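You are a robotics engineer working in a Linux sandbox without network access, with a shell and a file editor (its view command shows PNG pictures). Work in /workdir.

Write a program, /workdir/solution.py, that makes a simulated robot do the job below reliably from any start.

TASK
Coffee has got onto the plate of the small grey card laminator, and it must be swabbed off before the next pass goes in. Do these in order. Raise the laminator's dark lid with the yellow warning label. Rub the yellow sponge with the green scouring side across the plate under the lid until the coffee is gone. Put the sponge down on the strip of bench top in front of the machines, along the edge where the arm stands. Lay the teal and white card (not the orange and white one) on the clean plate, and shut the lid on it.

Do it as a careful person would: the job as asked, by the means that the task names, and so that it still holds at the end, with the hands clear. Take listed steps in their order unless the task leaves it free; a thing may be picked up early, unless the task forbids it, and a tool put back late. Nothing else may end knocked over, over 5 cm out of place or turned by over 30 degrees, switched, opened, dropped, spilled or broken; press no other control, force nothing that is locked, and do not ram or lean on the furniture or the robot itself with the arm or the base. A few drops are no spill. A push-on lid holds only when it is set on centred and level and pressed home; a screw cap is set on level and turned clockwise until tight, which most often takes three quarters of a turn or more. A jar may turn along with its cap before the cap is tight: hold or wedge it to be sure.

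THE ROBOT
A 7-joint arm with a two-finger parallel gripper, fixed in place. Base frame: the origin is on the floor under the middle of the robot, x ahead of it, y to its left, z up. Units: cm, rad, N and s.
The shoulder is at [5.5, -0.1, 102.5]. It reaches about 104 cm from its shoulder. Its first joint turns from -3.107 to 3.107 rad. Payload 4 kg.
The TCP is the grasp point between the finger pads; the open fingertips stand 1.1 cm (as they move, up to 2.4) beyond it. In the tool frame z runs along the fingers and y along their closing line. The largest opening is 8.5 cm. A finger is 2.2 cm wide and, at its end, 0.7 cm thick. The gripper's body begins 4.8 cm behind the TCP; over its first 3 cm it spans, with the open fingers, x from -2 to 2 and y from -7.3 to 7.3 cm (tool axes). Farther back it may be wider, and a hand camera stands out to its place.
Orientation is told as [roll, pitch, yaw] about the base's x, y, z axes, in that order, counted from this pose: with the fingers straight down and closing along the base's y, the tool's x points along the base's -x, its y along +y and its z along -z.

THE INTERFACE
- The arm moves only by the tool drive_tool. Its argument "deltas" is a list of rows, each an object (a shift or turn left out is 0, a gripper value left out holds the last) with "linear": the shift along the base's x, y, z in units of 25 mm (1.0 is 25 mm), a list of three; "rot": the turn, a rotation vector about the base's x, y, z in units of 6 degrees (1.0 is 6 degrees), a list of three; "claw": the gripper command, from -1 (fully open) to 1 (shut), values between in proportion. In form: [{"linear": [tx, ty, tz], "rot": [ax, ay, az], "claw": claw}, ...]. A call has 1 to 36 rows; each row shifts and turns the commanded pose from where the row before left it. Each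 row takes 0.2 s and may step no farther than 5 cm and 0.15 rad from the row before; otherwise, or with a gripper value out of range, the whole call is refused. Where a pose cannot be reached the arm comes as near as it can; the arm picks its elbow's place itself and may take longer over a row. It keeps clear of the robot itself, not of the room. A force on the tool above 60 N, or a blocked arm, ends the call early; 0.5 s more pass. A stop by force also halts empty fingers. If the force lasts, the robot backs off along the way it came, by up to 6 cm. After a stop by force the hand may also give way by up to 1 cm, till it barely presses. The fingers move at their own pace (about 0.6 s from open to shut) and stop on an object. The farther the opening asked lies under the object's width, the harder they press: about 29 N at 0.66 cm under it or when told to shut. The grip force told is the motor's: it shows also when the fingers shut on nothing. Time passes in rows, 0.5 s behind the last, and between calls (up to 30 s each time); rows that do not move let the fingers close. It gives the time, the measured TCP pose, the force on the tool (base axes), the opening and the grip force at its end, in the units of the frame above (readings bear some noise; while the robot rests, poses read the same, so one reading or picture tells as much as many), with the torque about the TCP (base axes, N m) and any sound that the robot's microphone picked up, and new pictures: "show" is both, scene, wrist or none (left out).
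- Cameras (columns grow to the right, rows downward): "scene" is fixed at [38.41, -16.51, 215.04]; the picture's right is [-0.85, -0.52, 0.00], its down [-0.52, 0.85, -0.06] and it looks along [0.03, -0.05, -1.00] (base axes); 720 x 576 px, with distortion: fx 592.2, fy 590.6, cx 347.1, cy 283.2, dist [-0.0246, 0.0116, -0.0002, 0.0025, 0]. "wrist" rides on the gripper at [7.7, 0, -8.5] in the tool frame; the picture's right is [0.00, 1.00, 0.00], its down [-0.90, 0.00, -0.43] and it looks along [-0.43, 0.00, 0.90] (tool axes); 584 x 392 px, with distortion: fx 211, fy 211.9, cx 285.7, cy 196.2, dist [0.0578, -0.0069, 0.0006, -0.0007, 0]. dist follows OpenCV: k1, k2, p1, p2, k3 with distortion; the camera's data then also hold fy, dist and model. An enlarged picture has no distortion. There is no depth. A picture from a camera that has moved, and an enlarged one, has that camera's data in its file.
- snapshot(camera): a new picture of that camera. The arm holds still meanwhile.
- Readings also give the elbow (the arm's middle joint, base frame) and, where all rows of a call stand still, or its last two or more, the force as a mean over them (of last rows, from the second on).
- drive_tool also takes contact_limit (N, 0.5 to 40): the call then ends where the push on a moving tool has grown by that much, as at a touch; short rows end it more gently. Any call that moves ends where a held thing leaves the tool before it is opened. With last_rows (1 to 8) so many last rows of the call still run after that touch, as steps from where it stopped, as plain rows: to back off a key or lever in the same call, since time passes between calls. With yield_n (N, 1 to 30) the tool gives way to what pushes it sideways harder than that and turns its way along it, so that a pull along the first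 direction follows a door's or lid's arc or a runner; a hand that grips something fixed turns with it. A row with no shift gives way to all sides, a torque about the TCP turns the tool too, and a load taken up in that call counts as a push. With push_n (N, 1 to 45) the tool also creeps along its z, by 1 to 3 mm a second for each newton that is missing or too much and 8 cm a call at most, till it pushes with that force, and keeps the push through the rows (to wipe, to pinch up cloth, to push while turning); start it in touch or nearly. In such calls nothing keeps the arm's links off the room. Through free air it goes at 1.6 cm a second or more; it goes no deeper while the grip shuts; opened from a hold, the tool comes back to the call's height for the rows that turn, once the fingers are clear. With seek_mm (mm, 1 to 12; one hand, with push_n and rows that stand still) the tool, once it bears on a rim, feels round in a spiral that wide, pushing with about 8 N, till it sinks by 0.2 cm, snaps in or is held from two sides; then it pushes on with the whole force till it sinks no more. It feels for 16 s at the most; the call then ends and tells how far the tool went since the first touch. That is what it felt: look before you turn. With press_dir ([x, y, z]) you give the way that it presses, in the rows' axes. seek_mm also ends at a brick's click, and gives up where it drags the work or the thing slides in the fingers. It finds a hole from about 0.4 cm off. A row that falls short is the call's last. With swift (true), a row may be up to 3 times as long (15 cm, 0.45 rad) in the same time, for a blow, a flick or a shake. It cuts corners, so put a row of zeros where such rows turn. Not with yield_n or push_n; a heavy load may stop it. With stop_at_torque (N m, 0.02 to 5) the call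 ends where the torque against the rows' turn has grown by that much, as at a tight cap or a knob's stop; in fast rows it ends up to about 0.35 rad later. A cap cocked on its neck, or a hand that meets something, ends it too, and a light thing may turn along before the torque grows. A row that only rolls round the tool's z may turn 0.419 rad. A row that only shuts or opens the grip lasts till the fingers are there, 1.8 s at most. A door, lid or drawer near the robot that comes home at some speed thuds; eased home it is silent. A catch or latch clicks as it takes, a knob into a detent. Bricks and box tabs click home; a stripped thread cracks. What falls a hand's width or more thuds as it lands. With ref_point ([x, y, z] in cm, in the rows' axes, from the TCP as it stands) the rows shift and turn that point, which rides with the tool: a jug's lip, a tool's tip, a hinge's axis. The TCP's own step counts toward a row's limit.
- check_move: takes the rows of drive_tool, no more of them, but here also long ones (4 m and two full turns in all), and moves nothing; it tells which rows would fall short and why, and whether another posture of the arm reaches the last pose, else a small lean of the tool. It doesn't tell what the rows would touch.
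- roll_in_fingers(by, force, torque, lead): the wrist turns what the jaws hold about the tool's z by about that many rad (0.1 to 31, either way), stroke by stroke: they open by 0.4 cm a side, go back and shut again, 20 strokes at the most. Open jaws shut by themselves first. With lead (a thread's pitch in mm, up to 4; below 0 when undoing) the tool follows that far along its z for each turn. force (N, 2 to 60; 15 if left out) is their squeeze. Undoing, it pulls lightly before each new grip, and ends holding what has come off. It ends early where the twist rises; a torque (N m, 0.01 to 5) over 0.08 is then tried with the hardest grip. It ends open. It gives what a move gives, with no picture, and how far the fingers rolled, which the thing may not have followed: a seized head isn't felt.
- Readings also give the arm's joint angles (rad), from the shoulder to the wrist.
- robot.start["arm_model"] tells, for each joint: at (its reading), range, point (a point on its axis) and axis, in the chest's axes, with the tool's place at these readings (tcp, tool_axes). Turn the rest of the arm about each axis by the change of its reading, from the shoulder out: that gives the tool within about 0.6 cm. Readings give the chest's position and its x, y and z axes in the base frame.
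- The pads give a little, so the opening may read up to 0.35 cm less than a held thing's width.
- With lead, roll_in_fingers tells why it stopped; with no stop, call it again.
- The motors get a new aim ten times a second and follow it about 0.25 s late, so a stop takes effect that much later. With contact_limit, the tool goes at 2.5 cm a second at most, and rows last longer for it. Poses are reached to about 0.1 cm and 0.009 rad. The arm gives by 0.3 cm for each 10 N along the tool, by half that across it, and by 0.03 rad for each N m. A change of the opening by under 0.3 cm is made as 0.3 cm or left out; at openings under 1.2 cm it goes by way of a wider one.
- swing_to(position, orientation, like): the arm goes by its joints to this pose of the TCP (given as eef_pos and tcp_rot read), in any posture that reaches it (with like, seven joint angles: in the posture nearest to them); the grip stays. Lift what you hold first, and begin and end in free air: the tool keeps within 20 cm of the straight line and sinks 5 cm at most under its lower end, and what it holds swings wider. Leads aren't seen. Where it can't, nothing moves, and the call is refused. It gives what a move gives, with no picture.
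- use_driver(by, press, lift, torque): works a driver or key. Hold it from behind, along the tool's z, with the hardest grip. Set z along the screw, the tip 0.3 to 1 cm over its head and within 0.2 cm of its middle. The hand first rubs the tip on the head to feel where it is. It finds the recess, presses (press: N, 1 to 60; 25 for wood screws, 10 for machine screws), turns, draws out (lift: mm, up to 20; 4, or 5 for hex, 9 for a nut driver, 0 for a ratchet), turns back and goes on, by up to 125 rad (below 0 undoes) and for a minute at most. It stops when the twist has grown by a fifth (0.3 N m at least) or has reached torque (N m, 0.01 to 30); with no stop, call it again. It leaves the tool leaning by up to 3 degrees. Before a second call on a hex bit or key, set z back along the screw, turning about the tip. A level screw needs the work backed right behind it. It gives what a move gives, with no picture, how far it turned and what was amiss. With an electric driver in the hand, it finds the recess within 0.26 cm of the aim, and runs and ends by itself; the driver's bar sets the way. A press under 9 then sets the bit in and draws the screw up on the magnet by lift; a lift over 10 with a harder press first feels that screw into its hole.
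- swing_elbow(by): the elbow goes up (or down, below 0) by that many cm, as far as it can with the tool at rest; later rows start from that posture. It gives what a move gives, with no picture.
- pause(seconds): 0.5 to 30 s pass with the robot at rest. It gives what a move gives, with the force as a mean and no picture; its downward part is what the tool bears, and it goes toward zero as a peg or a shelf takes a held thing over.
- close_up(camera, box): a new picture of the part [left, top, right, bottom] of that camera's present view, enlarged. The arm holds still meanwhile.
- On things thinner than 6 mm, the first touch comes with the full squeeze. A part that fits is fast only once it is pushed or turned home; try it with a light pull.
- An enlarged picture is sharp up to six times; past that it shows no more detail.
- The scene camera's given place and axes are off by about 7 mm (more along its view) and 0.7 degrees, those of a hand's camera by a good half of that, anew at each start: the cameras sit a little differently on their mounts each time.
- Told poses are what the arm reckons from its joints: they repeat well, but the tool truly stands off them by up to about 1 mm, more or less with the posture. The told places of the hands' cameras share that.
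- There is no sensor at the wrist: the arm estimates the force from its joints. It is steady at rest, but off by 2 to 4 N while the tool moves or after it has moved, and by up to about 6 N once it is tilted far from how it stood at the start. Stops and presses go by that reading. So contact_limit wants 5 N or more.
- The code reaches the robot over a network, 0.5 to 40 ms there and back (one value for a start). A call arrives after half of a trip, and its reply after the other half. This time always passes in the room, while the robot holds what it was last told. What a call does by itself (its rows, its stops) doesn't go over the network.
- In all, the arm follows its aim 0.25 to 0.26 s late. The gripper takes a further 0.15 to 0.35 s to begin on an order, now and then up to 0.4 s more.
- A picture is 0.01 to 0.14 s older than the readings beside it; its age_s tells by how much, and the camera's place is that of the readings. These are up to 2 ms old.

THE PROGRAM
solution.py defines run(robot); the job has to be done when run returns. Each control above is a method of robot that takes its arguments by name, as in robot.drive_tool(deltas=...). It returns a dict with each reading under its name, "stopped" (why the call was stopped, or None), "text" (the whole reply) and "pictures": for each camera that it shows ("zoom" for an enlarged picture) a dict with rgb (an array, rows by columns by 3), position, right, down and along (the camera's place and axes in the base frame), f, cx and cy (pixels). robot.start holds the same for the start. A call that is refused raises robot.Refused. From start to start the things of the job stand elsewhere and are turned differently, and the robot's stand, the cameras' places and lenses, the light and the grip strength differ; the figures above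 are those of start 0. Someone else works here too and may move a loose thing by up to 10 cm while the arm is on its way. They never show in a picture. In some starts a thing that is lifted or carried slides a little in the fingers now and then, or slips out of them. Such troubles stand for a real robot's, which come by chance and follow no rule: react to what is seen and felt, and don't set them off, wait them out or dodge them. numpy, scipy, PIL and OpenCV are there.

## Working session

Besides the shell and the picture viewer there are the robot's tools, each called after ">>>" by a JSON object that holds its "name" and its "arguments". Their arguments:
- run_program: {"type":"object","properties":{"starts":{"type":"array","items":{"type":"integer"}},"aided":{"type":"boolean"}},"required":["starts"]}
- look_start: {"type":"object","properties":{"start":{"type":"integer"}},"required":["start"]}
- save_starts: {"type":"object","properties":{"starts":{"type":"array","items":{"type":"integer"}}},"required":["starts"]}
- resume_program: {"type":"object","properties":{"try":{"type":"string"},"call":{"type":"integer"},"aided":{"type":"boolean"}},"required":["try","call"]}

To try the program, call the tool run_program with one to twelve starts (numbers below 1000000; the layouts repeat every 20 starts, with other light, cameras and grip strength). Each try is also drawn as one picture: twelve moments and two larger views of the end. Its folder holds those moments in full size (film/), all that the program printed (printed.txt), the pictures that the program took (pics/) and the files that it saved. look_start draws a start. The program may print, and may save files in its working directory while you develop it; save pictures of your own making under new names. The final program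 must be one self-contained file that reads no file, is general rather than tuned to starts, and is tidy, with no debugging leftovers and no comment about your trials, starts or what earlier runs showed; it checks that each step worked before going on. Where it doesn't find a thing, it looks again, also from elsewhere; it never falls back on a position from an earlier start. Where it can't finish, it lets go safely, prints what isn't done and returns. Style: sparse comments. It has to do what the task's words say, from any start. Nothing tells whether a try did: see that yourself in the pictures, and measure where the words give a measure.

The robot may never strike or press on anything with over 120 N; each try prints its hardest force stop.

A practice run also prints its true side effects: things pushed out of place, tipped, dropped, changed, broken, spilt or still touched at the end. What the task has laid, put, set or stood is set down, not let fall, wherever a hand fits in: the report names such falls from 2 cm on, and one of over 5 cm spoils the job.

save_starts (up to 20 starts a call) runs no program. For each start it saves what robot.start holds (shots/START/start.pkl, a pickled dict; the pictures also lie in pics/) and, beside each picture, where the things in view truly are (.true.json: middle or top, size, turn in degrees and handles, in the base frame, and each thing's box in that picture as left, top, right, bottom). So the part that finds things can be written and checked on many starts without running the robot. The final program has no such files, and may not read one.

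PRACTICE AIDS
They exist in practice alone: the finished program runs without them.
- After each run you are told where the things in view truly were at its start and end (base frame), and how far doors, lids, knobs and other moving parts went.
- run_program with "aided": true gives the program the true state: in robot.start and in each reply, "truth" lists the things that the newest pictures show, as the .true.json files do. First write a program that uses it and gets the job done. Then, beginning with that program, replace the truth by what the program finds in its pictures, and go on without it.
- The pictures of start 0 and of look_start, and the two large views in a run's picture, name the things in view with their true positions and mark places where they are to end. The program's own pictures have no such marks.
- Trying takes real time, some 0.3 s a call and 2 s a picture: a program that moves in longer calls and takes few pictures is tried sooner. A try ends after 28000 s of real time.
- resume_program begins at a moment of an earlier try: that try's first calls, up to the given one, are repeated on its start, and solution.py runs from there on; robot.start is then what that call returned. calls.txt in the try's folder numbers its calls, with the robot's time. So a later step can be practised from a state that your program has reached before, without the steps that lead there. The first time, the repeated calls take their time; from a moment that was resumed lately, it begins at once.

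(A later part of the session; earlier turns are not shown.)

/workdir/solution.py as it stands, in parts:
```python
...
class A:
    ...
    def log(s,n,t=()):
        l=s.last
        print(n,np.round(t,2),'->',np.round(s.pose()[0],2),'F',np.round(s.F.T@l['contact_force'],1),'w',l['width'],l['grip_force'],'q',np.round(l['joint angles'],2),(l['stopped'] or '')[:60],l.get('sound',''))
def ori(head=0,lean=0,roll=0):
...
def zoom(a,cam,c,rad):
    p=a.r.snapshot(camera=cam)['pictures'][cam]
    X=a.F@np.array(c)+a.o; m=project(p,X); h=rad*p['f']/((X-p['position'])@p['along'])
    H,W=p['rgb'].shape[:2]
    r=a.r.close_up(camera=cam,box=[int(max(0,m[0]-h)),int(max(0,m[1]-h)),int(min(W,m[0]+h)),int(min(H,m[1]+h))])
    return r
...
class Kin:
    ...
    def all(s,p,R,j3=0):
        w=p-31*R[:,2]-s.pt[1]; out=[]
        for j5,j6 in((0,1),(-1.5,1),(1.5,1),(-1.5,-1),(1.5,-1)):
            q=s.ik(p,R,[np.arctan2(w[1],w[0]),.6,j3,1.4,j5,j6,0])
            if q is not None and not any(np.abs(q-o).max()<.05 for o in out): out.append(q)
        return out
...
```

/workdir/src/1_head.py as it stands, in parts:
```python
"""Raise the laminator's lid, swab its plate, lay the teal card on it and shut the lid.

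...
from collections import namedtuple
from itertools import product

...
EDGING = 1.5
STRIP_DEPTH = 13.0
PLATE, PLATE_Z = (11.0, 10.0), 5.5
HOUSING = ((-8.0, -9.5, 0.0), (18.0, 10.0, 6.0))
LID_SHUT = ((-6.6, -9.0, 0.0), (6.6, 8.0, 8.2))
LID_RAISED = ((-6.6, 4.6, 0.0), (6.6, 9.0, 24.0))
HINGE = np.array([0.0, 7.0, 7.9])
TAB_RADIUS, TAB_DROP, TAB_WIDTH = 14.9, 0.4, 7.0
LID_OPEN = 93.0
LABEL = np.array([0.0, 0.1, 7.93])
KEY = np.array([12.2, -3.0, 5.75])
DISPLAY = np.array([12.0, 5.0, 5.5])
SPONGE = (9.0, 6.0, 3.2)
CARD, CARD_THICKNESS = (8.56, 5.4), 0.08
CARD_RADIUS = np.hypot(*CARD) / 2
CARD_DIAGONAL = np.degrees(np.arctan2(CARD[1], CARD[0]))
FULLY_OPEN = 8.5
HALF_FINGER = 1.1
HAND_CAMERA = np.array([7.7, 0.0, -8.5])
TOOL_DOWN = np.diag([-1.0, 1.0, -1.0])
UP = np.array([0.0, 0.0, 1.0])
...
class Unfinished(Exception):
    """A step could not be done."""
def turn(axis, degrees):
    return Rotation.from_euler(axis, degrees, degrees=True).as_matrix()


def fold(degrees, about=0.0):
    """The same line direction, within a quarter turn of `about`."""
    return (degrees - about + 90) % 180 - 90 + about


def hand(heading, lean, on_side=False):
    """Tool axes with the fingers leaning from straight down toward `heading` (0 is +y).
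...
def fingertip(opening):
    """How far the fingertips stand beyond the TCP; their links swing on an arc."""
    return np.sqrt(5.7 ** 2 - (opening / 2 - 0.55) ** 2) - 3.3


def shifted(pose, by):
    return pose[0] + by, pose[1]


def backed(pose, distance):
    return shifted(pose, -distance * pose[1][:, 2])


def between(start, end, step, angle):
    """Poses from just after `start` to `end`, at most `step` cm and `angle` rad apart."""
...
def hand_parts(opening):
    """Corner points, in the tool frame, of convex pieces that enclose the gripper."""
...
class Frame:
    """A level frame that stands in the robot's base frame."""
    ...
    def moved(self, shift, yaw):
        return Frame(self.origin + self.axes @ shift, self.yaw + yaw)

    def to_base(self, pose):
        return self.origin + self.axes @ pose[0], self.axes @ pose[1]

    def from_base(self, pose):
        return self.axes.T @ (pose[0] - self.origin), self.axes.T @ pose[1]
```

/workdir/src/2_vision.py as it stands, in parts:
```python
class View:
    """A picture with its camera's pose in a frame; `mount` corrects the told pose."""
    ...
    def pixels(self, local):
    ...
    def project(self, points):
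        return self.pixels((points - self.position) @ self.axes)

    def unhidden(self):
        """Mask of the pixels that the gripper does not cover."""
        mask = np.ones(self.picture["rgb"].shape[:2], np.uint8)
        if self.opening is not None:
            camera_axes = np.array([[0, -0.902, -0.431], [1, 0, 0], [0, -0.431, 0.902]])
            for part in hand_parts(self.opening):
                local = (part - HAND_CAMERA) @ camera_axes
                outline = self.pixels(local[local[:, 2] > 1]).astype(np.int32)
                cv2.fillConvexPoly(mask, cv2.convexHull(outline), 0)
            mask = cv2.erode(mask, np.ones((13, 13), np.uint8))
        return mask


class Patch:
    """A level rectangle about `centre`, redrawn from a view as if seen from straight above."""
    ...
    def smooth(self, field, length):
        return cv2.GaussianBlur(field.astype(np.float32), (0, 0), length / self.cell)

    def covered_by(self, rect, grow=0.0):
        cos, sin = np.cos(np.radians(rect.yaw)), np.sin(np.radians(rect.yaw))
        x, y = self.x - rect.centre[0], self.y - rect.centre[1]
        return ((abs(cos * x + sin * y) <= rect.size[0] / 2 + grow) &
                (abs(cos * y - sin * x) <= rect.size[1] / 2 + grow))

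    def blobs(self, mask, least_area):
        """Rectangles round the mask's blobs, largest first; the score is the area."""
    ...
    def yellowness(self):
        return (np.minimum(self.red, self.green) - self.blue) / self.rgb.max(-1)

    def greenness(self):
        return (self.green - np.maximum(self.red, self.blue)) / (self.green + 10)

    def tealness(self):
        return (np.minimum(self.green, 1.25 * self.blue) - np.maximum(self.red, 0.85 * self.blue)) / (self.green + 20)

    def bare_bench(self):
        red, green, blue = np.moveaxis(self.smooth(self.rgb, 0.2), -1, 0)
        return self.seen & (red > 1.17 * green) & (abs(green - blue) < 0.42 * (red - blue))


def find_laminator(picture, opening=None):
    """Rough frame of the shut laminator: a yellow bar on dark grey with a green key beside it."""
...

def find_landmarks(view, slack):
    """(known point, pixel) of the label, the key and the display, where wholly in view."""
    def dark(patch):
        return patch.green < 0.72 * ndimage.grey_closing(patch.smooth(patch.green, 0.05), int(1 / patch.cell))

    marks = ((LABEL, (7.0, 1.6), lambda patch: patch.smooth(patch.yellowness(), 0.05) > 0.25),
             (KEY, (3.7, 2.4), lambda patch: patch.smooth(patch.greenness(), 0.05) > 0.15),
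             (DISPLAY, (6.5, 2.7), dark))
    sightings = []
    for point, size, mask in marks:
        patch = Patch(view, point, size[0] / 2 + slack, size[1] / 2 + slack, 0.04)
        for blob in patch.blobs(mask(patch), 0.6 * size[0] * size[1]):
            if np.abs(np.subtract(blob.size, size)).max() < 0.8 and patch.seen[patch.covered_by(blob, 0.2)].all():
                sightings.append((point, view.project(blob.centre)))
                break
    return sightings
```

```bash
cd /workdir; python3 - <<'E'
import re
p='src/1_head.py';s=open(p).read()
s=s.replace('TAB_WIDTH = 14.9,','TAB_WIDTH = 15.1,').replace('[0.0, 0.1, 7.93]','[0.0, 0.0, 7.92]').replace('[12.2, -3.0, 5.75]','[12.28, -3.0, 5.7]').replace('[12.0, 5.0, 5.5]','[12.28, 5.05, 5.45]')
open(p,'w').write(s)
p='src/2_vision.py';s=open(p).read()
s=s.replace("mask = cv2.erode(mask, np.ones((13, 13), np.uint8))","""margin = 2 * int(0.025 * self.picture["f"]) + 1
            mask = cv2.erode(mask, np.ones((margin, margin), np.uint8))""")
s=s.replace("np.maximum(self.red, self.blue)) / (self.green + 10)","np.maximum(self.red, 1.5 * self.blue - 0.5 * self.red)) / (self.green + 10)")
s=s[:s.index('def find_landmarks')]+'''def find_landmarks(view, slack, lid_raised):
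    """(known point, pixel) of the key, the display and the label or plate, where wholly in view."""
    def dark_line(patch):
        light = patch.smooth(patch.green, 0.04)
        return light < 0.72 * ndimage.grey_closing(ndimage.grey_opening(light, 5), int(0.7 / patch.cell))

    def dark_field(patch):
        light = patch.smooth(patch.blue, 0.04)
        return light < 0.66 * np.median(Patch(view, (DISPLAY + KEY) / 2, 4, 4, 0.2).blue)

    marks = [(KEY, (3.7, 2.4), lambda patch: patch.smooth(patch.greenness(), 0.04) > 0.15),
             (DISPLAY, (6.5, 2.7), dark_line),
             (PLATE_Z * UP, PLATE, dark_field) if lid_raised else
             (LABEL, (7.0, 1.6), lambda patch: patch.smooth(patch.yellowness(), 0.04) > 0.25)]
    sightings = []
    for point, size, mask in marks:
        patch = Patch(view, point, size[0] / 2 + slack, size[1] / 2 + slack, 0.04)
        for blob in patch.blobs(mask(patch), 0.7 * size[0] * size[1]):
            if (np.abs(np.subtract(blob.size, size)).max() < 0.35 + 0.08 * slack
                    and patch.seen[patch.covered_by(blob, 0.1)].all()):
                sightings.append((point, view.project(blob.centre)))
                break
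    return sightings


def fit_frame(sightings, frame, mount, calibrate):
    """Frame, camera mount and misses in cm that best explain (picture, point, pixel) sightings."""
    spread = np.array([20, 20, 5, 30, 0.3, 0.3, 0.4, 0.006, 0.006, 0.006])
    free = np.arange(10) if calibrate else np.array([0, 1, 3])

    def unpack(values):
        change = np.zeros(10)
        change[free] = values * spread[free]
        return frame.moved(change[:3], change[3]), change[4:] if calibrate else mount

    def misses(values):
        views = [View(picture, *unpack(values)) for picture, _, _ in sightings]
        return np.array([(view.project(point) - pixel) * np.linalg.norm(point - view.position) / picture["f"]
                         for view, (picture, point, pixel) in zip(views, sightings)])

    def costs(values):
        scaled = misses(values).ravel() / 0.02
        return np.concatenate([scaled / (1 + (scaled / 2) ** 2) ** 0.25, values])

    values = least_squares(costs, np.zeros(len(free))).x
    return (*unpack(values), np.linalg.norm(misses(values), axis=1))


def find_edge(view, centre, half_x, half_y):
    """Pose on the line where the red top meets the wooden edging, y inward; or None."""
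    patch = Patch(view, (centre[0], centre[1], 0), half_x, half_y, 0.1)
    wood = patch.smooth((patch.green - patch.blue) * patch.seen, 0.07)
    band = ndimage.uniform_filter1d(wood, 7, axis=0)
    bare = ndimage.uniform_filter1d(patch.bare_bench().astype(float), 15, axis=0)
    level = np.median(patch.red[patch.seen]) if patch.seen.any() else np.inf
    likely = ((np.roll(bare, -14, 0) > 0.8) & np.roll(patch.seen, 10, 0) &
              (np.roll(band, 6, 0) - np.roll(band, -6, 0) > 0.2 * level))
    likely[:12] = likely[-15:] = False
    drop = -np.gradient(wood, axis=0) * likely
    columns = np.flatnonzero(drop.max(0) > 0)
    if len(columns) < 60:
        return None
    x, y = patch.x[0, columns] - centre[0], patch.y[drop.argmax(0)[columns], 0]
    picks = np.linspace(0, len(x) - 1, 14).astype(int)
    lines = [np.polyfit(x[[a, b]], y[[a, b]], 1) for a in picks for b in picks if a < b]
    agree = max((abs(np.polyval(line, x) - y) < 0.2 for line in lines), key=np.sum)
    slope, middle = np.polyfit(x[agree], y[agree], 1)
    if agree.sum() < 60 or abs(slope) > 0.7:
        return None
    return np.array([centre[0], middle, 0.0]), turn("z", np.degrees(np.arctan(slope)))


def on_laminator(point):
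    return all(low < value < high for low, value, high in zip(HOUSING[0], point[:2], HOUSING[1]))


def find_lying(view, centre, half_x, half_y, height, seeds, match):
    """The best match that starts from a blob of `seeds`, on the bench or on the laminator."""
    found = []
    for support in (0.0, PLATE_Z):
        wide = Patch(view, (centre[0], centre[1], support + height), half_x, half_y, 0.2)
        for blob in wide.blobs(seeds(wide), 8)[:3]:
            patch = Patch(view, blob.centre, 9, 9, 0.08)
            seed = seeds(patch) & patch.covered_by(blob) & patch.seen
            rect = match(patch, seed) if seed.any() else None
            if rect and on_laminator(rect.centre) == (support > 0):
                found.append(rect)
    return max(found, key=lambda rect: rect.score, default=None)


def find_sponge(view, centre, half_x, half_y):
    def match(patch, seed):
        green = patch.greenness()
        rect = patch.match(green / np.median(green[seed]), SPONGE[:2])
        return rect if rect.score > 0.55 else None

    return find_lying(view, centre, half_x, half_y, SPONGE[2],
                      lambda patch: patch.smooth(patch.greenness(), 0.2) > 0.14, match)


def card_field(patch):
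    """Near 1 on teal and on white, near 0 on what lies round a card in the patch's middle."""
    outer = np.hypot(patch.x - patch.x.mean(), patch.y - patch.y.mean()) > 6
    ground = np.percentile(patch.blue[outer], 70)
    white = max(np.percentile(patch.blue[~outer], 97), ground + 25)
    return np.clip(patch.tealness() / 0.15, 0, 1) + np.clip((patch.blue - ground) / (white - ground), 0, 1)


def find_card(view, centre, half_x, half_y):
    def match(patch, seed):
        rect = patch.match(card_field(patch), CARD)
        return rect if rect.score > 0.6 and seed[patch.covered_by(rect)].mean() > 0.2 else None

    return find_lying(view, centre, half_x, half_y, CARD_THICKNESS,
                      lambda patch: patch.smooth(patch.tealness(), 0.2) > 0.06, match)


def coffee_area(view):
    """Square cm of the plate that are browner than the rest of it."""
    patch = Patch(view, PLATE_Z * UP, PLATE[0] / 2 - 0.25, PLATE[1] / 2 - 0.25, 0.04)
    tint = np.log(patch.smooth(patch.red, 0.07) / patch.smooth(patch.blue, 0.07))
    return np.count_nonzero((tint > np.percentile(tint, 25) + 0.25) | ~patch.seen) * patch.cell ** 2


'''
open(p,'w').write(s)
E
cat > src/3_arm.py <<'E'
class Kinematics:
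    """The arm's joints, from the model that the robot gives; poses are in the base frame."""

    LENGTH = 30.0

    def __init__(self, start):
        model, chest = start["arm_model"], np.array(start["chest axes"])
        self.zero, self.limits = np.array(model["at"]), np.array(model["range"])
        self.points = np.array(model["point"]) @ chest + start["chest position"]
        self.axes = np.array(model["axis"]) @ chest
        self.tcp = np.array(model["tcp"]) @ chest + start["chest position"]
        self.tool = (np.array(model["tool_axes"]) @ chest).T
        self.shoulder = self.points[1]

    def forward(self, joints):
        """The tool's pose and Jacobian."""
        rotation, shift, points, axes = np.eye(3), np.zeros(3), [], []
        turns = Rotation.from_rotvec(self.axes * (joints - self.zero)[:, None]).as_matrix()
        for point, axis, matrix in zip(self.points, self.axes, turns):
            points.append(rotation @ point + shift)
            axes.append(rotation @ axis)
            shift, rotation = shift + rotation @ (point - matrix @ point), rotation @ matrix
        tcp = rotation @ self.tcp + shift
        return (tcp, rotation @ self.tool), np.hstack([np.cross(axes, tcp - points) / self.LENGTH, axes]).T

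    def solve(self, pose, joints, rounds, keep_swivel=False):
        """Joints for the pose by least joint motion, as the arm itself moves; None if out of reach."""
        for _ in range(rounds):
            (tcp, axes), jacobian = self.forward(joints)
            error = np.append((pose[0] - tcp) / self.LENGTH, Rotation.from_matrix(pose[1] @ axes.T).as_rotvec())
            if abs(error).max() < 1e-3:
                return joints
            if keep_swivel:
                jacobian[:, 2] = 0
            change = jacobian.T @ np.linalg.solve(jacobian @ jacobian.T + 2e-4 * np.eye(6), error)
            joints = joints + change / max(1, abs(change).max() / 0.4)
            joints[3] = max(joints[3], self.limits[3, 0])
        return None

    def postures(self, pose):
        """Elbow-up postures that reach the pose."""
        wrist = pose[0] - np.linalg.norm(self.tcp - self.points[5]) * pose[1][:, 2] - self.shoulder
        for swivel in (0.0, -0.4, 0.4, -0.8, 0.8):
            guess = np.array([np.arctan2(wrist[1], wrist[0]) + 0.6 * swivel, 0.6, swivel, 1.4, -0.3, 1.0, 0.0])
            joints = self.solve(pose, guess, 50, keep_swivel=True)
            if joints is not None:
                if joints[5] < 0:
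                    joints[4:] = joints[4] + np.pi, -joints[5], joints[6] + np.pi
                yield (joints + np.pi) % (2 * np.pi) - np.pi

    def leeway(self, joints, poses):
        """How near any joint comes to its end on straight moves through the poses."""
        track, last = [joints], self.forward(joints)[0]
        for pose in poses:
            for waypoint in between(last, pose, 2.5, 0.08):
                joints = self.solve(waypoint, joints, 8)
                if joints is None:
                    return -np.inf
                track.append(joints)
            last = pose
        return min(np.min(track - self.limits[:, 0]), np.min(self.limits[:, 1] - track))


class Arm:
    """Moves the tool by poses of `frame`, and keeps track of the pose last commanded."""

    def __init__(self, robot):
        self.robot, self.reply = robot, robot.start
        self.model = Kinematics(robot.start)
        self.frame, self.obstacles = Frame(), []
        self.aim = self.sensed()

    def sensed(self):
        return (np.array(self.reply["eef_pos"], float),
                Rotation.from_euler("xyz", self.reply["tcp_rot"]).as_matrix() @ TOOL_DOWN)

    @property
    def pose(self):
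        return self.frame.from_base(self.sensed())

    @property
    def joints(self):
        return np.array(self.reply["joint angles"], float)

    @property
    def opening(self):
        return float(np.clip(self.reply["width"], 0, FULLY_OPEN))

    def bearing(self, point):
        """The heading from the shoulder toward the point."""
        way = point - self.frame.from_base((self.model.shoulder, np.eye(3)))[0]
        return np.degrees(np.arctan2(-way[0], way[1]))

    def grip(self, opening):
        self.reply = self.robot.drive_tool(deltas=[{"claw": float(1 - 2 * opening / FULLY_OPEN)}])

    def rest(self, seconds=0.5):
        self.reply = self.robot.pause(seconds=seconds)

    def move(self, *poses, step=3.0, angle=0.12, limit=None):
        """Go straight through the poses; False if the arm was stopped or fell short."""
        path = [self.aim]
        for pose in poses:
            path += between(path[-1], self.frame.to_base(pose), step, angle)
        options = {"contact_limit": limit} if limit else {}
        for first in range(0, len(path) - 1, 36):
            legs = list(zip(path[first:first + 36], path[first + 1:first + 37]))
            rows = [{"linear": ((end[0] - start[0]) / 2.5).tolist(),
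                     "rot": (Rotation.from_matrix(end[1] @ start[1].T).as_rotvec(degrees=True) / 6).tolist()}
                    for start, end in legs]
            self.reply = self.robot.drive_tool(deltas=rows, **options)
            self.aim, sensed = legs[-1][1], self.sensed()
            if self.reply["stopped"]:
                self.aim = min((pose for leg in legs for pose in between(*leg, 0.03, 0.003)), key=lambda pose:
                               np.sum((pose[0] - sensed[0]) ** 2) + 30 * np.sum((pose[1] - sensed[1]) ** 2))
            astray = np.linalg.norm(self.aim[0] - sensed[0]) > 1.2
            if astray:
                self.aim = sensed
            if astray or self.reply["stopped"]:
                return False
        return True

    def can_follow(self, poses):
        return self.model.leeway(self.joints, [self.frame.to_base(pose) for pose in poses]) > 0.08

    def clearance(self, pose, floor, opening):
        """Least distance of the hand, its camera and the wrist from the obstacles and above `floor`."""
        extras = (list(product((5.0, 10.5), (-2.2, 2.2), (-7.5, -12.0))) +
                  list(product((-4.0, 4.0), (-4.0, 4.0), (-19.0, -25.0, -31.0))))
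        points = np.vstack(hand_parts(opening) + [extras]) @ pose[1].T + pose[0]
        gaps = [np.maximum(low - points, points - high).max(1).min() for low, high in self.obstacles]
        return min(gaps + [points[:, 2].min() - floor])

    def swing_is_clear(self, start, end):
        gaps = [self.clearance(self.frame.from_base(self.model.forward(joints)[0]), SPONGE[2], self.opening)
                for joints in np.linspace(start, end, 25)]
        return min(gaps) > min(3.0, gaps[0], gaps[-1]) - 0.5

    def raised(self, joints):
        """The posture with the shoulder drawn back until the hand is well above everything."""
        for _ in range(20):
            if self.clearance(self.frame.from_base(self.model.forward(joints)[0]), 16.0, FULLY_OPEN) > 8.0:
                break
            joints = joints - 0.04 * np.eye(7)[1]
        return joints

    def swing(self, joints, target=None):
        """Go by the joints, over the top if the direct way is not clear; `target` is the exact pose."""
        above_here, above_there = self.raised(self.joints), self.raised(joints)
        for stops in ([joints], [above_there, joints], [above_here, joints], [above_here, above_there, joints]):
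            if not all(map(self.swing_is_clear, [self.joints] + stops, stops)):
                continue
            try:
                for stop in stops:
                    pose = target if target and stop is joints else self.model.forward(stop)[0]
                    self.reply = self.robot.swing_to(
                        position=pose[0].tolist(), like=stop.tolist(),
                        orientation=Rotation.from_matrix(pose[1] @ TOOL_DOWN).as_euler("xyz").tolist())
                    self.aim = self.sensed() if self.reply["stopped"] else pose
                    if self.reply["stopped"]:
                        return False
                return True
            except self.robot.Refused:
                continue
        return False

    def postures_for(self, route):
        """Postures at the route's first pose from which the rest can be followed, best first."""
        poses = [self.frame.to_base(pose) for pose in route]
        rated = [(self.model.leeway(joints, poses[1:]), joints) for joints in self.model.postures(poses[0])]
        rated.sort(key=lambda item: 0.1 * abs(item[1][2]) - min(item[0], 0.45))
        return [joints for leeway, joints in rated if leeway > 0.1]

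    def begin(self, route):
        """Swing to the route's first pose, in a posture that suits all of it."""
        return any(self.swing(joints, self.frame.to_base(route[0])) for joints in self.postures_for(route))


E
cat > src/4_eyes.py <<'E'
class Eyes:
    """Takes pictures, and keeps the arm's frame and the cameras true to the laminator."""

    def __init__(self, robot, arm):
        self.robot, self.arm = robot, arm
        self.mount, self.scene_error, self.edge_in_base = np.zeros(6), np.zeros(3), None
        first, (tcp, axes) = View(robot.start["pictures"]["wrist"], Frame(np.zeros(3))), arm.sensed()
        self.lens, self.camera_on_tool = first, (axes.T @ (first.position - tcp), axes.T @ first.axes)

    @property
    def edge(self):
        """The bench's front edge as a frame within the laminator's."""
        point, axes = self.arm.frame.from_base(self.edge_in_base)
        return Frame(point - axes[:, 0] * (point @ axes[:, 0]), np.degrees(np.arctan2(axes[1, 0], axes[0, 0])))

    def look(self, centre, radius):
        """The hand camera's view from where it is, enlarged to a ball about `centre`."""
        self.arm.rest()
        (tcp, axes), (offset, camera_axes) = self.arm.pose, self.camera_on_tool
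        local = ((centre - tcp) @ axes - offset) @ camera_axes
        height, width = self.lens.picture["rgb"].shape[:2]
        middle, half = self.lens.pixels(local), radius * self.lens.picture["f"] / max(local[2], 1.0)
        box = np.clip(np.append(middle - half, middle + half), 0, (width, height) * 2).astype(int)
        if min(box[2:] - box[:2]) < 30 or box[2] - box[0] > 0.8 * width:
            picture = self.robot.snapshot(camera="wrist")["pictures"]["wrist"]
        else:
            picture = self.robot.close_up(camera="wrist", box=box.tolist())["pictures"]["zoom"]
        return View(picture, self.arm.frame, self.mount, self.arm.opening)

    def overhead(self):
        view = View(self.robot.snapshot(camera="scene")["pictures"]["scene"], self.arm.frame)
        view.position = view.position - self.arm.frame.axes.T @ self.scene_error
        return view

    @staticmethod
    def viewpoint(target, distance, heading, lean):
        """The pose from which the target shows clear above the fingers."""
        axes = hand(heading, lean)
        return target - axes @ (HAND_CAMERA + distance * np.array([-0.18, 0, 0.984])), axes

    def views(self, target, distance, radius, stances):
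        """Views of the target from each (heading, lean) that the arm can take."""
        for heading, lean in stances:
            pose = self.viewpoint(target, distance, heading, lean)
            if self.arm.clearance(pose, SPONGE[2], FULLY_OPEN) > 1.5 and self.arm.begin([pose]):
                yield self.look(target, radius)

    def bench_views(self, target, distance, radius):
        bearing = self.arm.bearing(target)
        stances = [(bearing + 15, 25), (bearing - 45, 30), (bearing, 5), (bearing, 45), (bearing + 60, 25)]
        return islice(self.views(target, distance, radius, stances), 3)

    def spot_laminator(self, pictures):
        """Take the rough frame from either camera; swing the arm aside if neither shows it."""
        first_joint = self.arm.joints[0]
        for aside in (0.0, 0.8, -0.8, 1.6):
            if aside:
                self.arm.swing(np.append(np.clip(first_joint + aside, -3, 3), self.arm.raised(self.arm.joints)[1:]))
            if aside or not pictures:
                pictures = self.robot.drive_tool(deltas=[{}], show="both")["pictures"]
            from_above = find_laminator(pictures["scene"])
            frame = from_above or find_laminator(pictures["wrist"], self.arm.opening)
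            if frame:
                self.arm.frame, self.arm.obstacles = frame, [HOUSING, LID_SHUT]
                return from_above
        raise Unfinished("the laminator is not to be seen")

    def survey(self):
        """Measure the laminator's place and the hand camera's mount together, from several sides."""
        middle = np.array([5.0, 0.0, 7.0])
        for pictures in (self.robot.start["pictures"], None, None):
            from_above, sightings = self.spot_laminator(pictures), []
            for distance, heading, lean in ((30, -25, 50), (19, -70, 48), (19, -30, 45), (18, 5, 54), (19, 0, 72)):
                slack = 1.5 if len(sightings) > 1 else 5.0
                stances = [(heading, lean), (heading, lean + 12)]
                for view in islice(self.views(middle, distance, 11 + slack, stances), 1):
                    sightings += [(view.picture, *mark) for mark in find_landmarks(view, slack, False)]
                if len(sightings) > 1:
                    self.arm.frame, self.mount, misses = fit_frame(sightings, self.arm.frame, None, True)
            if len(sightings) >= 9 and np.percentile(misses, 75) < 0.1:
                if from_above:
                    self.scene_error = from_above.origin - self.arm.frame.origin
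                return
        raise Unfinished("the laminator's place could not be measured")

    def realign(self, view, slack, lid_raised):
        """The view again, after the frame has followed any shift of the laminator; None if not seen."""
        sightings = [(view.picture, *mark) for mark in find_landmarks(view, slack, lid_raised)]
        if len(sightings) < 2:
            return None
        frame, _, misses = fit_frame(sightings, self.arm.frame, self.mount, False)
        if misses.max() > 0.25:
            return None
        if np.linalg.norm(frame.origin - self.arm.frame.origin) > (0.12 if len(sightings) > 2 else 0.4):
            self.arm.frame = frame
        return View(view.picture, self.arm.frame, self.mount, view.opening)

    def plate_views(self):
        """Views of the open laminator, with the frame made true to each."""
        for view in self.views(np.array([3.0, 0.0, PLATE_Z]), 21, 16, [(-15, 48), (-45, 55), (0, 62)]):
            view = self.realign(view, 2.0, True) or self.realign(view, 11.0, True)
            if view:
                yield view

    def note_edge(self, view, x, half_x):
        """Measure the bench's edge abreast of x; False if the view does not show it."""
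        known = self.edge_in_base is not None
        centre = self.edge.to_base((np.array([x, 0, 0]), np.eye(3)))[0] if known else (x, -30)
        edge = find_edge(view, centre, half_x, 6 if known else 20)
        if edge:
            self.edge_in_base = self.arm.frame.to_base(edge)
        return edge is not None

    def search(self, finder, near=None):
        """A close measurement of a loose thing: first where it is expected, then along the bench."""
        def close_look(point):
            for view in self.plate_views() if on_laminator(point) else self.bench_views(point, 21, 15):
                thing = finder(view, point, 16, 16)
                if thing:
                    if not on_laminator(point):
                        self.note_edge(view, point[0], 14)
                    return thing
            return None

        thing = close_look(near) if near is not None else None
        for x, y in ((-8, -23), (10, -20), (-30, -24), (-14, -6), (-50, -24)):
            if thing:
                break
            for view in self.bench_views(np.array([x, y, 0.0]), 32, 60):
                if self.edge_in_base is None:
                    self.note_edge(view, x, 25)
                glimpse = finder(view, (x, y), 36, 30)
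                thing = glimpse and close_look(glimpse.centre)
                if thing:
                    break
        return thing or close_look(PLATE_Z * UP)


E
cat > src/5_job.py <<'E'
class Lid:
    """Turns the lid by its tab. The hand turns with it and takes a new hold between strokes."""

    STROKE, LOWEST_HAND = 24.0, 15.0

    def __init__(self, arm, eyes):
        self.arm, self.eyes, self.angle = arm, eyes, 0.0

    @staticmethod
    def hold(angle, elevation):
        tab = HINGE + turn("x", -angle) @ (0, -TAB_RADIUS, -TAB_DROP)
        return backed((tab, hand(0, 90 - elevation)), fingertip(TAB_WIDTH) - 1.0)

    def felt_angle(self):
        _, y, z = backed(self.arm.pose, 1.0 - fingertip(TAB_WIDTH))[0] - HINGE
        return np.degrees(np.arctan2(z, -y) + np.arctan2(TAB_DROP, TAB_RADIUS))

    def strokes(self, goal):
        stops = np.linspace(self.angle, goal, int(abs(goal - self.angle) / self.STROKE) + 2)
        return [[self.hold(angle, self.LOWEST_HAND + angle - min(start, end)) for angle in np.linspace(start, end, 13)]
                for start, end in zip(stops, stops[1:])]

    def has_tab(self):
        return abs(self.arm.opening - TAB_WIDTH) < 0.3 and self.arm.reply["grip_force"] > 4

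    def turn_to(self, goal):
        """One attempt; `angle` tells afterwards how far the lid got."""
        arm, strokes = self.arm, self.strokes(goal)
        ready = backed(strokes[0][0], 4)
        route = [shifted(ready, (0, -2, 3)), ready] + [pose for stroke in strokes for pose in stroke[::6]]
        arm.grip(FULLY_OPEN)
        if not arm.begin(route):
            raise Unfinished("the lid is out of reach")
        arm.move(ready)
        if self.angle == 0 and not self.eyes.realign(self.eyes.look(KEY / 2, 14), 1.5, False):
            arm.move(route[0])
            self.eyes.survey()
            return
        for number, stroke in enumerate(strokes):
            if not arm.move(stroke[0], step=0.5, limit=None if number else 10):
                break
            arm.grip(TAB_WIDTH - 0.4)
            if not self.has_tab():
                break
            whole = arm.move(*stroke[1:]) and self.has_tab()
            self.angle = self.felt_angle()
            arm.grip(FULLY_OPEN)
            if not whole:
                break
        arm.grip(FULLY_OPEN)
        arm.move(backed(arm.pose, 4), shifted(backed(arm.pose, 7), (0, -2, 2)))
        arm.obstacles = [HOUSING, LID_RAISED if self.angle > 45 else LID_SHUT]

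    def lift(self):
        for _ in range(4):
            self.turn_to(LID_OPEN)
            if self.angle > LID_OPEN - 4 and any(self.eyes.plate_views()):
                return
        raise Unfinished("the lid would not come up")

    def looks_shut(self):
        for view in self.eyes.views(np.array([4.0, 0.0, 7.0]), 20, 13, [(0, 65), (-30, 55)]):
            view = self.eyes.realign(view, 1.5, False)
            if view and any(point is LABEL for point, _ in find_landmarks(view, 1.0, False)):
                return True
        return False

    def shut(self):
        for _ in range(4):
            self.turn_to(-0.7)
            if self.angle < 1.5 and self.looks_shut():
                return
            if self.angle > 80:
                any(self.eyes.plate_views())
        raise Unfinished("the lid would not shut")


class Sponge:
    """Takes the sponge across its width with a leaning hand, which then reaches the plate."""

    LEAN, SQUEEZE = 43.0, 4.4

    def __init__(self, arm, eyes):
        self.arm, self.eyes = arm, eyes
        self.lean, self.last_seen, self.card = self.LEAN, None, None

    def hold(self, foot, heading):
        """The pose that holds the sponge with the middle of its underside at `foot`."""
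        axes = hand(heading, self.lean)
        lowest = axes @ (-HALF_FINGER, 0, fingertip(self.SQUEEZE))
        return foot + (0.9 - lowest[2]) * UP - 0.7 * axes[:, 2] * (1, 1, 0), axes

    def held(self):
        return self.SQUEEZE - 0.2 < self.arm.opening < SPONGE[1] and self.arm.reply["grip_force"] > 2

    def find(self):
        sponge = self.eyes.search(find_sponge, self.last_seen)
        if not sponge:
            raise Unfinished("the sponge is not to be seen")
        self.last_seen = sponge.centre
        return sponge

    def reach_for(self, sponge):
        """Go above the sponge and give the pose to grip it: steeper, if no leaning hand gets there."""
        foot, bearing = sponge.centre - SPONGE[2] * UP, self.arm.bearing(sponge.centre)
        along = fold(sponge.yaw + 90, bearing)
        for self.lean, heading in product((self.LEAN, 20.0, 0.0), (along, along - np.sign(along - bearing) * 180)):
            grasp = self.hold(foot, heading)
            route = [shifted(grasp, 7 * UP), grasp]
            if self.lean == self.LEAN:
                route += self.way_to_plate(grasp) + [self.hold(np.array([3.0, 0.0, PLATE_Z]), 0)]
            if self.arm.clearance(grasp, 0.0, FULLY_OPEN) > 0.2 and self.arm.begin(route):
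                return grasp
        raise Unfinished("the sponge is out of reach")

    def way_to_plate(self, start):
        before = self.hold(np.array([0.0, -13.0, PLATE_Z + 2.5]), 0)
        return [shifted(start, max(before[0][2] - start[0][2], 2.0) * UP), before]

    def take(self):
        arm = self.arm
        for _ in range(6):
            arm.grip(FULLY_OPEN)
            sponge = self.find()
            grasp = self.reach_for(sponge)
            view = self.eyes.look(sponge.centre, 60)
            self.card = find_card(view, sponge.centre, 40, 20) or self.card
            again = find_sponge(view, sponge.centre, 16, 16)
            if again:
                self.last_seen = again.centre
            if not same_place(again, sponge, 0.6):
                continue
            if arm.move(shifted(grasp, 3.5 * UP)) and arm.move(grasp, step=0.5, limit=8):
                arm.grip(self.SQUEEZE)
                if self.held():
                    return
            self.let_go()
        raise Unfinished("the sponge could not be gripped")

    def let_go(self):
        self.last_seen = self.arm.pose[0] * (1, 1, 0)
        self.arm.grip(FULLY_OPEN)
        self.arm.move(shifted(self.arm.pose, 6 * UP), step=1.5)

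    def lower(self, rest):
        """Come down until the sponge bears, at about the pose `rest`; the height that it bears at."""
        self.arm.move(shifted(rest, -0.55 * UP), step=0.2, limit=6)
        return self.arm.pose[0][2] - rest[0][2]

    def rub(self, press):
        """From before the plate: rub to and fro across it, and come back."""
        arm, before = self.arm, self.way_to_plate(self.arm.pose)[-1]
        rest = self.hold(np.array([0.0, -0.5, PLATE_Z]), 0)
        if arm.move(shifted(rest, (0, -2, 2))) and arm.move(shifted(rest, 1.2 * UP), step=0.5, limit=8):
            level = self.lower(rest) - press
            strokes = [shifted(rest, (x, y, level)) for y in (0, -1, 0) for x in (-3, 3)]
            arm.move(shifted(rest, level * UP), *strokes, shifted(rest, (0, -1, level)), step=0.6)
        if self.held():
            arm.move(shifted(rest, (0, -1.5, 2.5)), before, step=1.5)

    def swab(self):
        rubs = 0
        for _ in range(9):
            if not self.held():
                self.take()
                if self.lean != self.LEAN:
                    self.set_down()
                    continue
                self.arm.move(*self.way_to_plate(self.arm.pose), step=2.0)
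            if self.held():
                self.eyes.realign(self.eyes.look(KEY / 2, 16), 11.0, True)
                self.rub(0.1 + 0.05 * rubs)
            if not self.held():
                self.let_go()
                continue
            rubs += 1
            view = self.eyes.look(KEY / 2, 14)
            if coffee_area(self.eyes.realign(view, 2.0, True) or view) < 0.03:
                return
        raise Unfinished("coffee is left on the plate")

    def free_places(self):
        """(foot, heading) on the front strip, best first: bare bench, out of the card's way."""
        edge, view = self.eyes.edge, self.eyes.overhead()
        patch = Patch(view, edge.origin + (-20, 8, 0), 50, 20, 0.25)
        room = room_map(patch, edge, ~patch.bare_bench())
        card = find_card(view, edge.origin + (-10, 8, 0), 40, 15) or self.card
        launch = edge.point(0, 4)
        lane = np.linspace(card.centre if card else launch, launch, 12)
        outline = np.array(list(product((-3.5, 0, 3.5), (-4.5, 0, 4.5), (0,))))
        rated = []
        for x, heading in product(np.arange(-56, 14, 1.5), (0, -30, -60, -90, 30)):
            foot, heading = edge.point(x, STRIP_DEPTH / 2 - 1), heading + edge.yaw
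            points = foot + outline @ turn("z", heading).T
            from_lane = np.linalg.norm(points[:, None] - lane, axis=-1).min()
            rating = 3 * min(room(points).min(), 2.5) + min(from_lane, 12) - 0.03 * abs(x) - 0.003 * abs(heading)
            rated.append((rating, foot, heading))
        return [place[1:] for place in sorted(rated, key=lambda place: -place[0])]

    def set_down(self):
        arm = self.arm
        for foot, heading in self.free_places():
            rest, height = self.hold(foot, heading), PLATE_Z + 2.5
            above = shifted(rest, height * UP)
            route = [shifted(arm.pose, (above[0][2] - arm.pose[0][2]) * UP), above, shifted(rest, 1.5 * UP)]
            if arm.can_follow(route + [rest]):
                if arm.move(*route, step=2.0):
                    self.lower(rest)
                self.let_go()
                return
        raise Unfinished("no place for the sponge is within reach")

    def put_away(self):
        for _ in range(4):
            if not self.held():
                self.take()
            self.set_down()
            sponge = self.find()
            if abs(self.eyes.edge.inset(sponge.centre) - STRIP_DEPTH / 2 + 1) < 2:
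                return
        raise Unfinished("the sponge does not lie on the front strip")


class Card:
    """Slides a corner of the card over the bench's edge, pinches its faces and lays it down."""

    AT_EDGE = 90 - CARD_DIAGONAL

    def __init__(self, arm, eyes):
        self.arm, self.eyes, self.last_seen = arm, eyes, None

    def slide(self, card, stops, heading, lean, opening, offset=np.zeros(3)):
        """Press two fingertips on the card and take it through (centre, turn) stops; False if out of reach."""
        arm = self.arm

        def touching(centre, spin):
            axes = hand(heading + spin, lean)
            contact = (-HALF_FINGER if lean else 0, 0, fingertip(opening))
            return np.append(centre[:2], card.centre[2]) + turn("z", spin) @ offset - axes @ contact, axes

        start, way = touching(card.centre, 0), [touching(*stop) for stop in stops]
        if not arm.begin([shifted(start, 6 * UP), start, *way, shifted(way[-1], 6 * UP)]):
            return False
        arm.grip(opening)
        arm.move(shifted(start, 2.5 * UP))
        patch = Patch(self.eyes.look(card.centre, 9), card.centre, 9, 9, 0.08)
        if same_place(patch.match(card_field(patch), CARD, [card.yaw]), card, 0.5):
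            arm.move(shifted(start, 0.7 * UP))
            arm.move(shifted(start, -0.6 * UP), step=0.1, limit=7)
            level = arm.pose[0][2] - start[0][2]
            if level < 0.6:
                press = (min(level, 0.15) - 0.25) * UP
                arm.move(shifted(start, press))
                arm.move(*[shifted(pose, press) for pose in way], step=0.6, angle=0.06)
                self.last_seen = stops[-1][0]
            arm.move(shifted(arm.pose, UP), step=0.3)
        arm.move(shifted(arm.pose, 5 * UP))
        arm.grip(FULLY_OPEN)
        return True

    def free_way(self, card):
        """Two stops that take the card, clear of other things, to where the hand can pinch it."""
        edge = self.eyes.edge
        middle = (card.centre + edge.point(0, 6)) / 2
        view = next(self.eyes.bench_views(middle, 28, 60), None) or self.eyes.overhead()
        patch = Patch(view, middle, 36, 20, 0.25)
        room = room_map(patch, edge, patch.seen & ~patch.bare_bench() & ~patch.covered_by(card, 0.7))
        rated = []
        for x in np.arange(-14.0, 9.0, 2.0):
            if not self.arm.postures_for([self.pinch(edge.point(x, 0), edge.yaw)[0]]):
                continue
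            goal = edge.point(x, 5)
            for bend in product((0, -5, 5), (0, 5, 10, -4), (0,)):
                via = (card.centre + goal) / 2 + bend
                points = np.vstack([np.linspace(card.centre, via, 10), np.linspace(via, goal, 10),
                                    np.linspace(goal, edge.point(x, 0), 10)])
                if edge.inset(via) > 1.5:
                    crowding = np.sum(np.maximum(CARD_RADIUS + 1.5 - room(points), 0) ** 2)
                    length = np.linalg.norm(np.diff(points, axis=0), axis=1).sum()
                    rated.append((crowding + 0.2 * length + 0.3 * abs(x + 1), via, goal))
        if not rated:
            raise Unfinished("the bench's edge is out of reach")
        return min(rated, key=lambda way: way[0])[1:]

    def line_up(self, card):
        """Bring the card near the edge with its diagonal square to it."""
        via, goal = self.free_way(card)
        spin, bearing = fold(self.eyes.edge.yaw + self.AT_EDGE - card.yaw), self.arm.bearing(card.centre)
        if self.eyes.edge.inset(card.centre) > 0.5 + 3 * abs(np.sin(np.radians(card.yaw - self.eyes.edge.yaw))):
            if self.slide(card, [(via, 0.3 * spin), (goal, spin)], fold(card.yaw, bearing - spin / 2), 0, 5.5):
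                return
        for heading, lean in ((self.eyes.edge.yaw, 0), (bearing, 20), (bearing, 40)):
            if self.slide(card, [(via, 0), (goal, 0)], heading, lean, 2.0, self.eyes.edge.axes[:, 1] * 0.7):
                return
        raise Unfinished("the card is out of reach")

    def pinch(self, centre, heading):
        """The level pose on the overhanging corner, and how far the far corner lies beyond the TCP."""
        edge, axes = self.eyes.edge, hand(heading, 90, on_side=True)
        askew = np.radians(heading - edge.yaw)
        behind = (edge.inset(centre) + EDGING + 0.35 + HALF_FINGER * abs(np.sin(askew))) / np.cos(askew) + fingertip(0)
        return backed((centre, axes), behind), behind + CARD_RADIUS

    def held(self):
        return 0.02 < self.arm.opening < 0.4 and self.arm.reply["grip_force"] > 4

    def carry(self, card):
        """Take the card from the edge, set its far corner on the plate and draw the finger from under it."""
        arm = self.arm
        heading = fold(card.yaw - self.AT_EDGE)
        grasp, length = self.pinch(card.centre, heading)

        def holding(corner, toward, slope):
            return backed((np.asarray(corner, float), hand(toward, 90 - slope, on_side=True)), length)

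        lifted = backed(grasp, -length)[0] + 0.8 * UP
        corner, slope = np.array([CARD[0] / 2, CARD[1] / 2, PLATE_Z]), 30
        way = [holding(lifted, heading, 0), holding(lifted, heading, 15), holding(lifted, heading, 30),
               holding((lifted[0] / 2, -13, PLATE_Z + 1.5), 0, 42), holding((1, 0, PLATE_Z + 1.5), -8, 45),
               holding(corner + (0, -2, 1.5), -self.AT_EDGE, 45), holding(corner + UP, -self.AT_EDGE, slope)]
        down = holding(corner + 0.15 * UP, -self.AT_EDGE, slope)
        near_corner = corner * (-1, -1, 1)
        under = near_corner + 0.9 * UP - down[1] @ (0, 0.7, fingertip(1.4)), down[1]
        free = shifted(under, -2.0 * down[1][:, 2] * (1, 1, 0))
        ready = backed(grasp, 4.5)
        if not arm.begin([shifted(ready, 10 * UP), ready, grasp, *way, down, under, free]):
            return False
        arm.grip(2.2)
        arm.move(ready)
        arm.move(grasp, step=0.4, limit=9)
        arm.grip(0)
        if not self.held():
            arm.grip(2.2)
            arm.move(ready, shifted(ready, 10 * UP), step=1.0)
        else:
            if arm.move(way[0], step=0.3) and arm.move(*way[1:], step=1.5, angle=0.08):
                arm.move(down, step=0.2, limit=7)
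                arm.grip(1.4)
                arm.move(under, free, step=0.3, limit=10)
            self.last_seen = backed(arm.pose, -7)[0] * (1, 1, 0)
            arm.move(shifted(arm.pose, (0, -3, 6)))
        arm.grip(FULLY_OPEN)
        return True

    def centre_on_plate(self, card):
        spin = fold(-card.yaw)
        for heading, opening in ((card.yaw, 5.0), (-25 - spin / 2, 2.5)):
            if -80 < heading < 25 and any(self.slide(card, [(PLATE_Z * UP, spin)], heading, lean, opening)
                                          for lean in (45, 55)):
                return
        raise Unfinished("the card lies askew on the laminator")

    def lay(self):
        lined_up = False
        for _ in range(20):
            card = self.eyes.search(find_card, self.last_seen)
            if not card:
                raise Unfinished("the teal card is not to be seen")
            lined_up = lined_up and np.linalg.norm((card.centre - self.last_seen)[:2]) < 2.5
            self.last_seen, edge = card.centre, self.eyes.edge
            if on_laminator(card.centre):
                reach = abs(card.centre[:2]) + abs(turn("z", card.yaw)[:2, :2]) @ CARD / 2
                if all(reach < np.array(PLATE) / 2 - (0.35, 0.7)):
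                    return
                self.centre_on_plate(card)
            elif not lined_up or abs(fold(card.yaw - edge.yaw - self.AT_EDGE)) > 9:
                self.line_up(card)
                lined_up = True
            elif edge.inset(card.centre) > 0.75:
                inward = edge.axes[:, 1]
                goal = card.centre + (0.15 - edge.inset(card.centre)) * inward
                lined_up = self.slide(card, [(goal, 0)], edge.yaw, 0, 2.5, 1.0 * inward)
            else:
                lined_up = self.carry(card)
        raise Unfinished("the card could not be laid on the plate")


def withdraw(arm, eyes):
    """Set down whatever is held, let go and lift the hand clear."""
    if arm.reply["grip_force"] > 2:
        if eyes.edge_in_base is not None and eyes.edge.inset(arm.pose[0]) > 0:
            arm.move(shifted(arm.pose, (2 - arm.pose[0][2]) * UP), step=0.3, limit=6)
        arm.grip(min(arm.opening + 2.5, FULLY_OPEN))
        arm.move(backed(arm.pose, 6), step=1.0)
    if arm.obstacles:
        arm.swing(arm.raised(arm.joints))


def run(robot):
    arm = Arm(robot)
    eyes = Eyes(robot, arm)
    lid, sponge, card = Lid(arm, eyes), Sponge(arm, eyes), Card(arm, eyes)
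    steps = [("find the laminator", eyes.survey), ("raise the lid", lid.lift),
             ("swab the plate", sponge.swab), ("put the sponge down", sponge.put_away),
             ("lay the card on the plate", card.lay), ("shut the lid", lid.shut)]
    for number, (_, step) in enumerate(steps):
        try:
            step()
        except (Unfinished, robot.Refused) as reason:
            print(f"Stopped, as {reason}. Not done: {', '.join(name for name, _ in steps[number:])}.")
            break
    else:
        print("The job is done.")
    withdraw(arm, eyes)
E
python3 - <<'E'
p='/workdir/src/1_head.py';s=open(p).read()
s=s.replace('from itertools import product','from itertools import islice, product')
s=s.rstrip('\n')+'''

    def point(self, x, y):
        return self.origin + self.axes @ (x, y, 0)

    def inset(self, points):
        return (points - self.origin) @ self.axes[:, 1]


'''
open(p,'w').write(s)
p='/workdir/src/4_eyes.py';s=open(p).read()
s=s.replace("self.edge.to_base((np.array([x, 0, 0]), np.eye(3)))[0]","self.edge.point(x, 0)")
open(p,'w').write(s)
open('/workdir/src/2_vision.py','a').write('''def room_map(patch, edge, occupied):
    """A function that gives, for points, their distance from the nearest thing on the bench."""
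    on_top = edge.inset(np.stack([patch.x, patch.y, np.zeros_like(patch.x)], -1)) > 1.2
    things = ndimage.binary_opening(occupied & on_top, np.ones((4, 4)))
    things[-1] = True
    distance = ndimage.distance_transform_edt(~things) * patch.cell
    return lambda points: ndimage.map_coordinates(
        distance, ((points - patch.corner) / patch.cell).T[1::-1], order=1, mode="nearest")


def same_place(found, expected, tolerance):
    return bool(found and np.linalg.norm(found.centre - expected.centre) < tolerance
                and abs(fold(found.yaw - expected.yaw)) < 7)


''')
E
cat > dev/tail.py <<'E'


# ---- debug tail
np.set_printoptions(suppress=True, precision=2, linewidth=200)
_run = run
def run(robot):
    import sys, traceback
    log = open("log.txt", "w")
    S = {}
    def P(*a): print(*a, file=log, flush=True)
    def tru(name):
        for t in S['arm'].reply.get('truth') or []:
            if t['name'] == name: return t
    def tpos(name):
        t = tru(name)
        if not t: return ''
        f = S['arm'].frame
        return f"{f.from_base((np.array(t.get('centre') or t['top']), np.eye(3)))[0]} {fold(t['yaw'] - f.yaw) if 'yaw' in t else 0:.1f} t{t.get('tilt', t.get('top_z', ''))}"
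    def wrap(cls, name, fmt):
        old = getattr(cls, name)
        def new(self, *a, **k):
            r = old(self, *a, **k)
            if isinstance(self, Arm): S['arm'] = self
            P(fmt(self, a, k, r, sys._getframe(1).f_code.co_name)); return r
        setattr(cls, name, new)
    def st(a, who):
        l = a.reply
        x = tpos('archive pass') if who in ('slide', 'carry') else tpos('sponge') if who in ('take', 'rub', 'lower', 'swab', 'set_down', 'let_go') else (tru('card laminator hot lid') or {}).get('now', '') if who == 'turn_to' else ''
        return f"t{l['time']:.0f} {a.pose[0]} e{a.pose[0] - a.frame.from_base(a.aim)[0]} F{np.round(a.frame.axes.T @ l['contact_force'], 1)} w{l['width']}/{l['grip_force']} | {x} {(l['stopped'] or '')[:90]} {l.get('sound', '')}"
    wrap(Arm, 'move', lambda s, a, k, r, w: f"{w}.move {'' if r else 'STOP '}" + st(s, w))
    wrap(Arm, 'grip', lambda s, a, k, r, w: f"{w}.grip{a[0]:.1f} " + st(s, w))
    wrap(Arm, 'swing', lambda s, a, k, r, w: f" swing {r} {s.pose[0]} q{s.joints} dq{abs(s.joints - a[0]).max():.2f} {s.reply['stopped'] or ''}")
    wrap(Eyes, 'survey', lambda s, a, k, r, w: f"SURVEY {s.arm.frame.origin} {s.arm.frame.yaw:.2f} mount {s.mount * [1, 1, 1, 57, 57, 57]} scene {s.scene_error} | {tpos('laminator plate')}")
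    wrap(Eyes, 'realign', lambda s, a, k, r, w: f" realign {bool(r)} {s.arm.frame.origin} {s.arm.frame.yaw:.2f} | {tpos('laminator plate')}")
    wrap(Eyes, 'note_edge', lambda s, a, k, r, w: f" edge {r} " + (f"{s.edge.origin} {s.edge.yaw:.2f}" if r else ''))
    wrap(Eyes, 'search', lambda s, a, k, r, w: f"SEARCH {a[0].__name__} " + (f"{r.centre} {r.yaw:.1f} s{r.score:.2f}" if r else 'None') + ' | ' + tpos('sponge' if 'sponge' in a[0].__name__ else 'archive pass'))
    g = globals()
    def gw(name, fmt):
        old = g[name]
        def new(*a, **k):
            r = old(*a, **k); P(fmt(a, r)); return r
        new.__name__ = name; g[name] = new
    gw('coffee_area', lambda a, r: f"COFFEE {r:.3f}")
    gw('same_place', lambda a, r: f" same {r} " + (f"{a[0].centre - a[1].centre} {fold(a[0].yaw - a[1].yaw):.1f} s{a[0].score:.2f}" if a[0] else 'None'))
    try: _run(robot)
    except Exception: P(traceback.format_exc()); print(traceback.format_exc()[-600:])
E
cat > mk.sh <<'E'
#!/bin/sh
# ./mk.sh -> clean solution ; ./mk.sh d -> with debug tail (writes log.txt)
cd /workdir; cat src/*.py > solution.py; [ -n "$1" ] && cat dev/tail.py >> solution.py; python3 -c "import ast;ast.parse(open('solution.py').read())"; wc -l solution.py
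E
chmod +x mk.sh; ./mk.sh d
```

```text
1179 solution.py
```

>>> {"name": "run_program", "arguments": {"starts": [0], "aided": true}}

```text
start 0: the program ran to its end; ended at 17 s after 12 calls; force stops 0; side effects: none; picture: runs/008_start0/film.png
truly, at the start (base frame, cm): card laminator hot lid middle [24.8, -71.5, 94.9], turned to -0.0 degrees (shut 0.0, open 95.0); sponge middle [16.3, -43.6, 89.6]; binding bench front top [72.5, 12.4, 88.0], turned -135.0 degrees; archive pass middle [5.5, -49.3, 88.0], turned 176.0 degrees; laminator plate top [24.8, -71.4, 93.5], turned -135.0 degrees
truly, at the end (base frame, cm): card laminator hot lid middle [24.8, -71.5, 94.9], turned to -0.0 degrees (shut 0.0, open 95.0); sponge middle [16.3, -43.6, 89.6]; binding bench front top [72.5, 12.4, 88.0], turned -135.0 degrees; archive pass middle [5.5, -49.3, 88.0], turned 176.0 degrees; laminator plate top [24.8, -71.4, 93.5], turned -135.0 degrees; card laminator power switch middle [9.9, -72.7, 91.0], slid to 0.0 (shut 0.0, open 1.2); card laminator start key middle [14.0, -77.9, 93.8], slid to -0.0 (shut 0.0, open 0.2); card laminator middle [21.6, -75.3, 91.8], turned -135.0 degrees; shelf card middle [-5.3, -65.4, 88.0], turned -144.0 degrees; cover drawer middle [13.5, -63.2, 74.0], slid to 0.0 (shut 0.0, open 34.3); card laminator plug middle [31.4, -97.8, 103.0], turned -135.0 degrees; card laminator cord middle [29.9, -92.4, 91.1]
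truly, parts that move: card laminator hot lid turns from 0 (shut) to 95 (open) degrees: -0 at the start, -0 to -0 on the way, -0 at the end; card laminator power switch slides from 0 (shut) to 12 (open) mm: 0 at the start, 0 to 0 on the way, 0 at the end; card laminator start key slides from 0 (shut) to 2 (open) mm: -0 at the start, -0 to -0 on the way, -0 at the end; cover drawer slides from 0 (shut) to 343 (open) mm: 0 at the start, 0 to 0 on the way, 0 at the end
Stopped, as the laminator's place could not be measured. Not done: find the laminator, raise the lid, swab the plate, put the sponge down, lay the card on the plate, shut the lid.
```

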